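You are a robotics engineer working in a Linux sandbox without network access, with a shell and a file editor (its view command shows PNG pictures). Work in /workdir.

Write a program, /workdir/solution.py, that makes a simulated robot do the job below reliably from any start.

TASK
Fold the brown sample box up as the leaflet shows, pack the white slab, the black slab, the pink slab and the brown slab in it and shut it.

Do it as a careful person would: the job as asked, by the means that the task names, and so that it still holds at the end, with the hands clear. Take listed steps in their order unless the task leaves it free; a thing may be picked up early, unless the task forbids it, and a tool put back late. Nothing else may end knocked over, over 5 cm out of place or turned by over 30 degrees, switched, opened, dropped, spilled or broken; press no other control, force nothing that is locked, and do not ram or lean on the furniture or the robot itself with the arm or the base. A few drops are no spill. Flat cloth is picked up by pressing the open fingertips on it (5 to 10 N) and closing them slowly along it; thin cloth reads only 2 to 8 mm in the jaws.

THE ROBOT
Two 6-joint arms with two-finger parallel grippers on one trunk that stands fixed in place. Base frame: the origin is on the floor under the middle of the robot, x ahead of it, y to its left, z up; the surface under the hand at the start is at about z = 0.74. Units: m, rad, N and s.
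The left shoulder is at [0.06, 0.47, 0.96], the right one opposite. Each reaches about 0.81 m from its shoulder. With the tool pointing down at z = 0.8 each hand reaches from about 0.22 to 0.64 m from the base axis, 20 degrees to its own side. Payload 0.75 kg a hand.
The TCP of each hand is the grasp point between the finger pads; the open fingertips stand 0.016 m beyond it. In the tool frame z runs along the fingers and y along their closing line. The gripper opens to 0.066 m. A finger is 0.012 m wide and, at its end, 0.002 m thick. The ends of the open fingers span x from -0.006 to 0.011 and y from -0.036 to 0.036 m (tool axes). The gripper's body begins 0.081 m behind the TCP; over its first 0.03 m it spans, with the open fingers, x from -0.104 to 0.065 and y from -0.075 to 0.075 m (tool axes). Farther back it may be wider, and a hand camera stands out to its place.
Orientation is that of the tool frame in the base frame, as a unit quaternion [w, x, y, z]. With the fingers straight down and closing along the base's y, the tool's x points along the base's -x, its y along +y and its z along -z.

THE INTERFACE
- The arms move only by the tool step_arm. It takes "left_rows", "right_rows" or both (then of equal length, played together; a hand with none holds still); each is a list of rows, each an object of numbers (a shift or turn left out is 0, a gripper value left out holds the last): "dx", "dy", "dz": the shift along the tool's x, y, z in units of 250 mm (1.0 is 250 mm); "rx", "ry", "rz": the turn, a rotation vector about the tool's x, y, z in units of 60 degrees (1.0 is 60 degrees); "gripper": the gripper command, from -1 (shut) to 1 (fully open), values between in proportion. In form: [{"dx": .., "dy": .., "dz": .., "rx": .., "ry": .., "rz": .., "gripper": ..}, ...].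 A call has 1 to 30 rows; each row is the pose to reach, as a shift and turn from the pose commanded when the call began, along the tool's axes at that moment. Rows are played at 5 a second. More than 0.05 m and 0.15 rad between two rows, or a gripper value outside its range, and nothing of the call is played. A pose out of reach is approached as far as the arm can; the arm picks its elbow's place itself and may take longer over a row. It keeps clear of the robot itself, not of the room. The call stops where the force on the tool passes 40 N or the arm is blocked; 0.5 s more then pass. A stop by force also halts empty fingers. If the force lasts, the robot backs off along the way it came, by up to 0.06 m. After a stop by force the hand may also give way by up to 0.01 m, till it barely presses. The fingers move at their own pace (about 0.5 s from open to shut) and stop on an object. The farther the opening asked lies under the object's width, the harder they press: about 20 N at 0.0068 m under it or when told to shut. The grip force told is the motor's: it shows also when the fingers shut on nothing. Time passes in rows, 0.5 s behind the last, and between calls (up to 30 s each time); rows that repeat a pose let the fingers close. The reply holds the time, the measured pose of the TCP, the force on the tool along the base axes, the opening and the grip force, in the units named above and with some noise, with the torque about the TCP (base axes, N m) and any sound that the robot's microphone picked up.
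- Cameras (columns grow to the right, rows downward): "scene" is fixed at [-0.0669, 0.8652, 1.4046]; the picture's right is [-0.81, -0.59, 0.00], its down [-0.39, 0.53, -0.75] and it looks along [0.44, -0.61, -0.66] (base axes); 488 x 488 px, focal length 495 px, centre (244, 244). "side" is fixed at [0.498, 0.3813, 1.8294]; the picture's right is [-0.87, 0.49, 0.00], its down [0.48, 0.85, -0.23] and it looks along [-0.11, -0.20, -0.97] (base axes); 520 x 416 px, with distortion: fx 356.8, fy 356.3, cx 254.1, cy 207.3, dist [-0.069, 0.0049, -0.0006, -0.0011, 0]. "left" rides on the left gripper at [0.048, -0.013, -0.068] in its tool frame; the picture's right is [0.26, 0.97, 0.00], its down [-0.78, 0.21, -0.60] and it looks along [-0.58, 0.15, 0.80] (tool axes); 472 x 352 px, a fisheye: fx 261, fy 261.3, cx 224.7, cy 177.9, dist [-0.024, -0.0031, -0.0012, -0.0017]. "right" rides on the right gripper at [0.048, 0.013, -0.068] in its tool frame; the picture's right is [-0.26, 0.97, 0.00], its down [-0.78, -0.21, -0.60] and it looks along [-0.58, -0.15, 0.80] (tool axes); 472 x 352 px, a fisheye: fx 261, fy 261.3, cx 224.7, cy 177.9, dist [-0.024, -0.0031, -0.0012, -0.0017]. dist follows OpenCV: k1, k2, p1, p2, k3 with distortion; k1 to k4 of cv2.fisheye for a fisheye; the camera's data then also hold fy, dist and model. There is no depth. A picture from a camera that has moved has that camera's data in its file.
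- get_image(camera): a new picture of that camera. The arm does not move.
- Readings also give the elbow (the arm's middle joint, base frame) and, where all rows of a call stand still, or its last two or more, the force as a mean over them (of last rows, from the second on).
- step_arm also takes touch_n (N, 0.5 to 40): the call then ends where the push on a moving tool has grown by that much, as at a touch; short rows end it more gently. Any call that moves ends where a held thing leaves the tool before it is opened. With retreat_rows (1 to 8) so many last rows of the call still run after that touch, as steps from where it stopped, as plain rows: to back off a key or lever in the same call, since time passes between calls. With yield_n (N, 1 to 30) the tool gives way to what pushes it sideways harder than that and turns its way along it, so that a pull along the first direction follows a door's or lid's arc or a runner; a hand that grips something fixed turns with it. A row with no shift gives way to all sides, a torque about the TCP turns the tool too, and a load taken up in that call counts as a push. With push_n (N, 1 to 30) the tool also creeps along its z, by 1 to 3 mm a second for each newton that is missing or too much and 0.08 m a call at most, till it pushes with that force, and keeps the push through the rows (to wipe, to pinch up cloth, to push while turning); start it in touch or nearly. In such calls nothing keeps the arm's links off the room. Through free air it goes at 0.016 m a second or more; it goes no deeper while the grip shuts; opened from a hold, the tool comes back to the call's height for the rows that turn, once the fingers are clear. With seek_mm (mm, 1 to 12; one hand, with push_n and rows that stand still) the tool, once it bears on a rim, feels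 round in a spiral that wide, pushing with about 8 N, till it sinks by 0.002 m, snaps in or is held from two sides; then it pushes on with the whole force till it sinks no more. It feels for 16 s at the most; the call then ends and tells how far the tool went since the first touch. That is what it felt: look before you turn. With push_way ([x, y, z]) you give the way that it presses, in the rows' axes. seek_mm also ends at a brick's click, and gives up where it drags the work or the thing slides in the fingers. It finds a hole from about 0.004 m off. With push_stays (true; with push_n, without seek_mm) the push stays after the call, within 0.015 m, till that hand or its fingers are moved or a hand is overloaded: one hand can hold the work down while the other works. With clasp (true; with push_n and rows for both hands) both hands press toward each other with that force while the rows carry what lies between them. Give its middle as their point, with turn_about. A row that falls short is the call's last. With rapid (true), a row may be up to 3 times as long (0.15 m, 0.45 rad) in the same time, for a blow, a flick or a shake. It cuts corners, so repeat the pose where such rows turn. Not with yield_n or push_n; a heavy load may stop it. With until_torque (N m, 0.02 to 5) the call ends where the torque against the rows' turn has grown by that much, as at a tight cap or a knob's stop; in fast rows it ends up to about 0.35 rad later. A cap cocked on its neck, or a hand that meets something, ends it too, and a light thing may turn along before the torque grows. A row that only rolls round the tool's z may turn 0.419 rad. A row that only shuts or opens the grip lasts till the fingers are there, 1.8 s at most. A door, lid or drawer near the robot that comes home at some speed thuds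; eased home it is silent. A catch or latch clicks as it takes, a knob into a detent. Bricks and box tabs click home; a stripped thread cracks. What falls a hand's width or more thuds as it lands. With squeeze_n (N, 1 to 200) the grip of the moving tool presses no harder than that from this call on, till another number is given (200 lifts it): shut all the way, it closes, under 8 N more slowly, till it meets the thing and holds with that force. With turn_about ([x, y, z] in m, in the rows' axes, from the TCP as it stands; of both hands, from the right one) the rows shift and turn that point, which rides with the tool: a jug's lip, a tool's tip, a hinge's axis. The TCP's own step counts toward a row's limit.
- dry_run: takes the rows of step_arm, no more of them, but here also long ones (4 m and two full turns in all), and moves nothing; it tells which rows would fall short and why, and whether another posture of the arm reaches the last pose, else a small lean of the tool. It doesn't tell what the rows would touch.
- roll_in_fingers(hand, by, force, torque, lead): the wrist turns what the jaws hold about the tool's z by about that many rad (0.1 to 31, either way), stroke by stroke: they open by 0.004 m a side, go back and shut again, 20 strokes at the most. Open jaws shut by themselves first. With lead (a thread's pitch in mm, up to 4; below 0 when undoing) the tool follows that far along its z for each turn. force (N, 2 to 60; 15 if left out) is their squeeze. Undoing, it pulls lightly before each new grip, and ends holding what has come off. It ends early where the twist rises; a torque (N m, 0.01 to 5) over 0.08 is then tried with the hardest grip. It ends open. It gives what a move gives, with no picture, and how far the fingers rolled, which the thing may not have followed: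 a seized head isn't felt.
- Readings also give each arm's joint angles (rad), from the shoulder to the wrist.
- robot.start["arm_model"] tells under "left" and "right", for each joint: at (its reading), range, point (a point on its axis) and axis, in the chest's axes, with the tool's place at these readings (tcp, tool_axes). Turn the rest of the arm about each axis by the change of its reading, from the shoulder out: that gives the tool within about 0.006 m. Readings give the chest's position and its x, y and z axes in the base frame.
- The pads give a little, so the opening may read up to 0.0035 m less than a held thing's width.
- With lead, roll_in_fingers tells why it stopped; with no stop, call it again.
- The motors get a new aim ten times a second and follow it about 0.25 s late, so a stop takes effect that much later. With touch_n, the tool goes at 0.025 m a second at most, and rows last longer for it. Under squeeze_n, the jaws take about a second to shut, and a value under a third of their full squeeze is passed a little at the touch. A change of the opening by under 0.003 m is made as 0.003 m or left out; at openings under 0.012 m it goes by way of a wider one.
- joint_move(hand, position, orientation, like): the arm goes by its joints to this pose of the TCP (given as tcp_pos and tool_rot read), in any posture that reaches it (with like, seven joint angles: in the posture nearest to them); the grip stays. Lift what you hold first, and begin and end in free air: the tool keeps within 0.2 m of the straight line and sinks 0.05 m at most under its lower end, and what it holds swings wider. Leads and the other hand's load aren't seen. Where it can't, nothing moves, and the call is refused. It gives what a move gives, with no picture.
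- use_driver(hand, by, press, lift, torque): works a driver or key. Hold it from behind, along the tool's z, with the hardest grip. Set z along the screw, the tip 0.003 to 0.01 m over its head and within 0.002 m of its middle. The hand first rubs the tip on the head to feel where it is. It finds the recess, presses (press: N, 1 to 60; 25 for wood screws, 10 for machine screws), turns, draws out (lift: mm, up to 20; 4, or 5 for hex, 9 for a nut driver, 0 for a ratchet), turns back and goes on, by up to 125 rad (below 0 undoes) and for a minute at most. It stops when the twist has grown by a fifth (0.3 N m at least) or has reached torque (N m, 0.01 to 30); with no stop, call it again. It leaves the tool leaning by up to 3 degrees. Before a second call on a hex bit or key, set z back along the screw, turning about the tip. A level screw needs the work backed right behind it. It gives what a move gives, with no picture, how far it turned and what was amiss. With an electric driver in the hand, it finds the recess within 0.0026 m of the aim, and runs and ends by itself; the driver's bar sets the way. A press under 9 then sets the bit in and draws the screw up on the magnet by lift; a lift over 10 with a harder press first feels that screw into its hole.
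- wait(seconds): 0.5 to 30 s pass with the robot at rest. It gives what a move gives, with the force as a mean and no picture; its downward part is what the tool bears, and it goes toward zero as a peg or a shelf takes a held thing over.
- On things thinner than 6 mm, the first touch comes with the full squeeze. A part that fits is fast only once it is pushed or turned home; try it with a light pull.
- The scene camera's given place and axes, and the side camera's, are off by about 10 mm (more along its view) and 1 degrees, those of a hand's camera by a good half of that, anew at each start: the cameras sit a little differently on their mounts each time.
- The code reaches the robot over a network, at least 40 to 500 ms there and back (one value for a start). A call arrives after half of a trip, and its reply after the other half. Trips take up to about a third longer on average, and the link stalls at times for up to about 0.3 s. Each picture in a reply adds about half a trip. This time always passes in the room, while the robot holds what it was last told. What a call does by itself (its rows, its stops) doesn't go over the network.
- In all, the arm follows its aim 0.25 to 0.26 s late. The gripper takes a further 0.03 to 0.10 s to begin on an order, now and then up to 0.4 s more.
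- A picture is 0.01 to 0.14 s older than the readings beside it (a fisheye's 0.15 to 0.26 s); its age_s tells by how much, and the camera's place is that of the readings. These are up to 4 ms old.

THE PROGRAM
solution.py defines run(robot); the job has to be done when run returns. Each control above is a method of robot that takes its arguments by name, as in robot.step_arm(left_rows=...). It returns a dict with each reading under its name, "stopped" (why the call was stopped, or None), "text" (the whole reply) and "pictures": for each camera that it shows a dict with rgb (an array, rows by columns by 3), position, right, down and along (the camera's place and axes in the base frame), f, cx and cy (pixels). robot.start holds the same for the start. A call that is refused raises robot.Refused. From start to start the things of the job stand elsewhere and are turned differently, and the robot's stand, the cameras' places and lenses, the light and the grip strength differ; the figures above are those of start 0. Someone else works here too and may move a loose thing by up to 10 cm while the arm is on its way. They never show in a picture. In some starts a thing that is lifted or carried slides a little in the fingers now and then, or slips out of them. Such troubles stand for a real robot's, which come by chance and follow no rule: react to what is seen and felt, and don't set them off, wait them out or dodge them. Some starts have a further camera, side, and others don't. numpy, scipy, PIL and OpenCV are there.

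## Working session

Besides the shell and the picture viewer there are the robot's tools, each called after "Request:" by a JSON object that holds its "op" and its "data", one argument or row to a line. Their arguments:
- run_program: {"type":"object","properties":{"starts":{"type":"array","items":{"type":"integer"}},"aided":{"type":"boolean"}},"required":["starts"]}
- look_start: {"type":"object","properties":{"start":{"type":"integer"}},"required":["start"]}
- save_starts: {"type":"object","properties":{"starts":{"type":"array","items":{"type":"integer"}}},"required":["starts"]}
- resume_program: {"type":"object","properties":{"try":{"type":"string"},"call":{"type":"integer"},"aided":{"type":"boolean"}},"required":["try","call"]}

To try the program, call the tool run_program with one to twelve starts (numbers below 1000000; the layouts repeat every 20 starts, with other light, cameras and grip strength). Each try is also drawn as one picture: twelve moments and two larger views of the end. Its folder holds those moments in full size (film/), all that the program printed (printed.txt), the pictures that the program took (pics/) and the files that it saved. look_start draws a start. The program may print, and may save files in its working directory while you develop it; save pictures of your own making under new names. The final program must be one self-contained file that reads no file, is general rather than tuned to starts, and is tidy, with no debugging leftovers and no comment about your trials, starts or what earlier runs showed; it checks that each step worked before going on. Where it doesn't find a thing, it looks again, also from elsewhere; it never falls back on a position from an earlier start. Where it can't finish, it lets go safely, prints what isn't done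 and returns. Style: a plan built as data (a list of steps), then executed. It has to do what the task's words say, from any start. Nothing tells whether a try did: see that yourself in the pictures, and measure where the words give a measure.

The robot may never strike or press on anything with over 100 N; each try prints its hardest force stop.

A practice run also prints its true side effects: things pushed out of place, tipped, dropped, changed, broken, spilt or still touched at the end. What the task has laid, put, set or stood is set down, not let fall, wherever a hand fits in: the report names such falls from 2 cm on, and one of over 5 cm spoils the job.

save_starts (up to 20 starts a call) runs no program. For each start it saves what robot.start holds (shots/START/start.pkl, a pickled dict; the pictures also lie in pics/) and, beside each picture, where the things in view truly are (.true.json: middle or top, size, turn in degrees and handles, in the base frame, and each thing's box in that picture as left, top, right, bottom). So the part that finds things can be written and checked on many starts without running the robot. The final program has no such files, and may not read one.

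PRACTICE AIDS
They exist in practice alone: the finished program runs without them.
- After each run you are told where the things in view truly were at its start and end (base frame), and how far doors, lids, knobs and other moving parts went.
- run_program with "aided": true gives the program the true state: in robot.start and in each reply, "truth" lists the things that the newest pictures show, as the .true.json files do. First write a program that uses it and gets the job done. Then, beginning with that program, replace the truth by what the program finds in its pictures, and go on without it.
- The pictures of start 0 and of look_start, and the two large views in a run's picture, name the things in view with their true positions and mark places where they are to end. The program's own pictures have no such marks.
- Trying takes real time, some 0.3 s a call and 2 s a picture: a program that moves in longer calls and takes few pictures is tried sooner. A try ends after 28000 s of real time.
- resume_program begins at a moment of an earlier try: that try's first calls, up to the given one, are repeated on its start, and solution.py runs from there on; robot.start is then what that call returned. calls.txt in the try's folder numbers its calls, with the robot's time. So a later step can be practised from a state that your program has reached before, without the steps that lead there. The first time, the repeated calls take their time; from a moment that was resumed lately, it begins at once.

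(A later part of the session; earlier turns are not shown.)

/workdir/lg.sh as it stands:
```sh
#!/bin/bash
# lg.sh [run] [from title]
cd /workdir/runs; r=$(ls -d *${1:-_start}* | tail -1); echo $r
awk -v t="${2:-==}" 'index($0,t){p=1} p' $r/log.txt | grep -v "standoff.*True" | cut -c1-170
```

```bash
cd /workdir; for n in 10 5 16; do ./lg.sh 074_start$n "fold the wall top over" | awk '/^== (fold the inner|click|raise the back)/{c++} c<2' | uniq | cut -c1-125; done
```

```text
074_start10
== fold the wall top over (mark 403, 997 s)
  . e[0 1 0] F[-5  9  4] g19.6 | box 375,364 y-1 
  . e[-1  0  0] F[-6  7  3] g2.2/31 | box 375,363 y-1 
  . e[-2  0 -1] F[12 -8 -3] g2.2/31 | box 375,364 y-2 FE-=88 FE+=89 F=86 R=10 I=3 
  . e[-3 -1  0] F[-8 -1  8] g2.2/30 | box 373,358 y-3 t1 FE-=113 FE+=109 F=93 R=59 I=6 
  . e[-2  0  0] F[-9  9  2] g2.2/31 | box 373,363 y-2 FE-=82 FE+=83 F=48 R=34 I=3 
  . e[-3  0 -2] F[-2  2 -8] g20.4 | box 373,363 y-2 R=28 
  survey#43 q0.96 R38 F49 d[-1  0  1] R+11 I-13 | box 373,363 y-2 
== fold the inner wall down (mark 425, 1046 s)
  . e[1 0 2] F[-9 10  2] g24.4 | box 373,363 y-2 
  . e[1 0 2] F[-5  5  3] g1.9/30 | box 374,363 y-2 
  . e[1 2 1] F[-10  -2   7] g1.9/30 | box 373,356 y-2 t1 S+=81 FE-=110 FE+=104 F=92 R=54 I=14 
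  . e[2 3 0] F[-6  1  9] g15.2/3 | box 373,358 y-2 S-=81 R=62 
  . e[2 0 0] F[-6  8 12] g36.3 | box 374,357 y-2 S-=89 S+=88 R=76 I=20 
  . e[ 0  2 -1] F[-7  9  8] g12.6 | box 372,359 y-2 FE+=99 R=81 
  . e[ 1  2 -2] F[ 3 -2  8] g12.6 | box 372,359 y-2 FE-=106 R=84 I=16 
  . e[ 0  3 -3] F[-2  3 -6] g59.9 | box 371,359 y-2 FE-=98 FE+=90 F=88 R=88 
  . e[1 1 0] F[-2  0 -8] g59.9 | box 373,359 y-2 S-=86 FE-=90 F=84 R=78 I=13 
  . e[ 1  3 -2] F[0 2 7] g59.9 | box 373,359 y-2 S-=89 FE-=93 F=86 R=86 I=18 
  . e[ 1  1 -1] F[-4  1 -8] g59.9 | box 373,359 y-2 FE-=89 F=83 R=80 I=13 
  . e[-2  1 -3] F[-4  4  6] g31.8 | box 374,407 y-3 S-=76 S+=81 FE-=82 FE+=83 F=26 R=53 I=7 
  . e[3 1 2] F[-3  5 15] g20.0/30 | box 375,407 y-2 F=31 R=61 
  . e[3 2 3] F[-11  10  10] g15.5/30 | box 375,405 y-1 
  . e[4 1 3] F[-10  10   8] g13.3/31 | box 375,405 y-1 R=56 
  . e[ 8 -1 14] F[ 3  0 18] g12.9/30 | box 380,397 y-2 F=46 
  . e[ 7 -5  6] F[-5  4 10] g11.8/31 | box 380,398 y-2 F=35 
  . e[ 7 -5  6] F[-5  4 10] g11.8/31 | box 380,398 y-2 
  STOP@449 stopped in row 11 (left hand): the force on the tool passed its limit at 51 N (the readings are from after the
  . e[0 0 0] F[-6  5  5] g11.8/31 | box 380,397 y-2 F=51 
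  . e[4 1 6] F[-3  3 -3] g6.7/29 | box 383,385 y-1 F=71 R=37 I=4 
  . e[ 6 -4  6] F[-3  0 -9] g20.4 | box 384,399 y-1 F=44 R=45 
  find#45 [-2.7 -6.  -1.7] | box 384,399 y-1 F=37 
  survey#46 q0.96 F37 R53 I0 d[-2  0  0] R+7 I-5 | box 384,399 y-1 
  FAILED stopped in row 11 (left hand): the force on the tool passed its limit at 51 N (the readings are from after the stop)
074_start5
== fold the wall top over (mark 448, 1008 s)
  . e[ 1  0 -1] F[-2  2 -7] g20.2 | box 360,352 y-2 
  . e[1 0 0] F[ 0  0 -2] g2.2/33 | box 360,351 y-2 
  . e[1 0 0] F[11 -7 -5] g2.2/33 | box 360,350 y-2 t1 FE-=89 FE+=89 F=88 R=8 
  . e[0 1 1] F[-7 -1  8] g2.2/32 | box 359,344 y-3 t1 S-=74 FE-=121 FE+=119 F=96 R=57 I=5 
  . e[ 2 -1  2] F[-8  7  3] g2.2/32 | box 357,348 y-1 FE-=83 FE+=82 F=51 R=33 I=2 
  . e[ 2  2 -2] F[ 0  1 -8] g20.2 | box 357,348 y-1 R=26 
  survey#48 q0.97 R37 F51 d[ 0 -1  0] R+10 I-12 | box 357,348 y-1 
== fold the inner wall down (mark 470, 1050 s)
  . e[ 0 -1  1] F[ 2 -3  5] g24.1 | box 357,348 y-1 
  . e[ 0 -1  0] F[ 2 -4  6] g1.8/33 | box 357,348 y-1 
  . e[0 0 1] F[-8 -1  8] g1.8/33 | box 358,340 y-2 t1 S-=77 S+=79 FE-=113 FE+=111 F=94 R=53 I=14 
  . e[0 1 0] F[-3  3  9] g15.1/4 | box 358,342 y-2 S-=81 S+=82 R=61 
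  . e[ 0 -2  2] F[-6  5 14] g36.4 | box 358,342 y-2 S-=88 S+=88 F=91 R=74 I=21 
  . e[0 3 1] F[-6  9 18] g11.9 | box 358,348 y-2 
  . e[ 0  2 -2] F[5 0 9] g12.6 | box 357,348 y-2 S-=92 S+=91 FE-=108 FE+=104 R=83 
  . e[-2  3 -2] F[-1  2 -4] g59.4 | box 355,349 y-2 FE-=103 FE+=100 
  . e[-2  0 -2] F[ 3 -2 -5] g59.4 | box 355,349 y-2 S-=86 S+=86 FE-=93 FE+=90 F=85 R=77 I=15 
  . e[-2  2 -3] F[2 0 8] g59.4 | box 355,349 y-2 S-=89 FE-=95 FE+=93 F=88 R=85 I=21 
  . e[-3  2 -3] F[-1  1 -8] g59.4 | box 354,350 y-2 FE-=92 FE+=91 R=78 I=16 
  . e[-3  2 -3] F[-2  2  8] g34.2 | box 354,348 y-2 S+=90 R=97 I=52 
  . e[-1  4 -1] F[-3  6 12] g23.0/33 | box 354,351 y-2 I=64 
  . e[-1  1 -2] F[-9  8  5] g9.4/32 | box 355,351 y-1 R=70 I=109 
  . e[-1  1 -2] F[-9  8  5] g9.4/32 | box 355,351 y-1 
  . e[ 0 -2  2] F[ 4 -4 28] g16.6/33 | box 356,349 y-2 R=82 I=98 heard: click, click
  . e[-1 -4 -1] F[-4 -2 11] g25.6 | box 356,351 y-2 
  . e[-1  0 -1] F[-2  1 -9] g32.0 | box 355,355 y-2 
  . e[-1  0 -2] F[-2  0 -9] g65.9 | box 355,355 y-2 
  survey#50 q0.90 F90 R40 I123 d[0 1 0] R-42 I+26 | box 355,355 y-2 
074_start16
== fold the wall top over (mark 344, 893 s)
  . e[ 0 -1  0] F[-1  2 -6] g20.0 | box 367,357 y-2 
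  . e[ 0 -2  1] F[ 4 -6 -1] g2.2/33 | box 367,356 y-2 
  . e[-1  0  0] F[10 -7 -5] g2.2/32 | box 367,356 y-3 FE-=88 FE+=88 F=87 R=8 I=4 
  . e[-2 -1  0] F[-6 -2  8] g2.2/33 | box 364,346 y-3 t1 S-=74 FE-=119 FE+=117 F=96 R=52 I=11 
  . e[ 0 -1  1] F[-7  6  4] g2.2/33 | box 365,355 y-2 FE-=83 FE+=84 F=48 R=33 I=4 
  . e[ 0  2 -1] F[ 0  0 -8] g20.0 | box 365,356 y-2 F=51 R=24 I=1 
  survey#35 q0.96 R36 F50 d[-2  0  0] R+13 I-12 | box 365,356 y-2 
== fold the inner wall down (mark 366, 946 s)
  . e[ 0 -1 -1] F[ 1 -2  5] g24.1 | box 365,356 y-2 
  . e[ 0 -1 -2] F[ 3 -5  5] g1.9/33 | box 365,356 y-2 
  . e[-1 -1  0] F[-7 -2  8] g1.9/33 | box 364,349 y-3 t1 S-=77 S+=79 FE-=112 FE+=110 F=94 R=51 I=16 
  . e[ 0  0 -1] F[-2  3  8] g15.2/4 | box 365,350 y-3 S-=80 R=59 
  . e[ 0 -4  5] F[-12   8  23] g34.4 | box 365,350 y-3 S-=84 S+=84 FE+=113 R=62 I=25 
  . e[ 0 -2  3] F[-7  7 21] g11.1 | box 365,353 y-3 R=65 
  . e[ 1 -1  4] F[-2  0 22] g12.9 | box 365,353 y-3 R=58 I=38 
  . e[1 2 3] F[-2  3  2] g59.6 | box 365,356 y-3 S-=88 S+=87 F=91 
  . e[ 0  1 -2] F[ 4 -1 -7] g59.6 | box 364,355 y-3 S-=84 S+=84 FE-=102 FE+=95 I=32 
  . e[ 0  2 -2] F[-2  2 12] g58.8 | box 364,356 y-3 S-=86 R=53 I=52 
  . e[-1  2 -3] F[-1  1 -8] g59.6 | box 362,356 y-3 FE-=95 F=88 R=57 I=39 
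  . e[-3  1 -2] F[-4  2  8] g31.4 | box 362,355 y-3 S+=87 FE-=91 FE+=91 R=68 I=84 
  . e[ 0  1 -1] F[-4  5  5] g8.5/14 | box 363,363 y-2 R=71 I=109 
  . e[ 0  1 -1] F[-4  5  5] g8.5/14 | box 363,363 y-2 
  . e[-1 -1  1] F[ 0 -3 25] g16.6/33 | box 362,358 y-2 
  . e[-3 -4 -2] F[-5 -1 11] g25.2 | box 362,359 y-2 
  . e[-1  0  0] F[ 1  1 -8] g32.2 | box 362,363 y-2 
  . e[-1 -1 -2] F[-1  0 -9] g65.9 | box 362,363 y-2 
  survey#37 q0.87 F90 R43 I115 d[-1  0  0] R-29 I+8 | box 362,363 y-2 
```

```bash
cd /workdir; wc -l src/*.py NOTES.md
```

```text
   138 src/a_kin.py
    12 src/b.py
   257 src/b_motion.py
   177 src/c_box.py
   357 src/d_vision.py
   132 src/dev.py
     9 src/ed.py
   393 src/f_scripts.py
   117 src/g_work.py
   284 src/h_job.py
    86 src/i_plan.py
    15 src/lib.py
    25 src/t_all.py
    16 src/t_bench.py
     7 src/t_benchs.py
    27 src/t_bundle.py
    45 src/t_bundle2.py
    42 src/t_cal.py
    16 src/t_cmd.py
    12 src/t_col.py
     9 src/t_dry.py
    15 src/t_edge.py
     6 src/t_first.py
    18 src/t_job.py
    24 src/t_joint.py
    12 src/t_joint2.py
    10 src/t_joint3.py
     8 src/t_jump.py
     6 src/t_lay.py
    36 src/t_look.py
    17 src/t_over.py
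     5 src/t_p2.py
    20 src/t_pick.py
    15 src/t_place.py
    12 src/t_place2.py
     8 src/t_see.py
    10 src/t_see2.py
    12 src/t_see3.py
    11 src/t_shut.py
    15 src/t_sl2.py
    18 src/t_slab.py
    18 src/t_stand.py
    25 src/t_sur.py
     1 src/x_exp.py
    50 src/x_run.py
    12 src/x_seq.py
    80 NOTES.md
  2640 total
```

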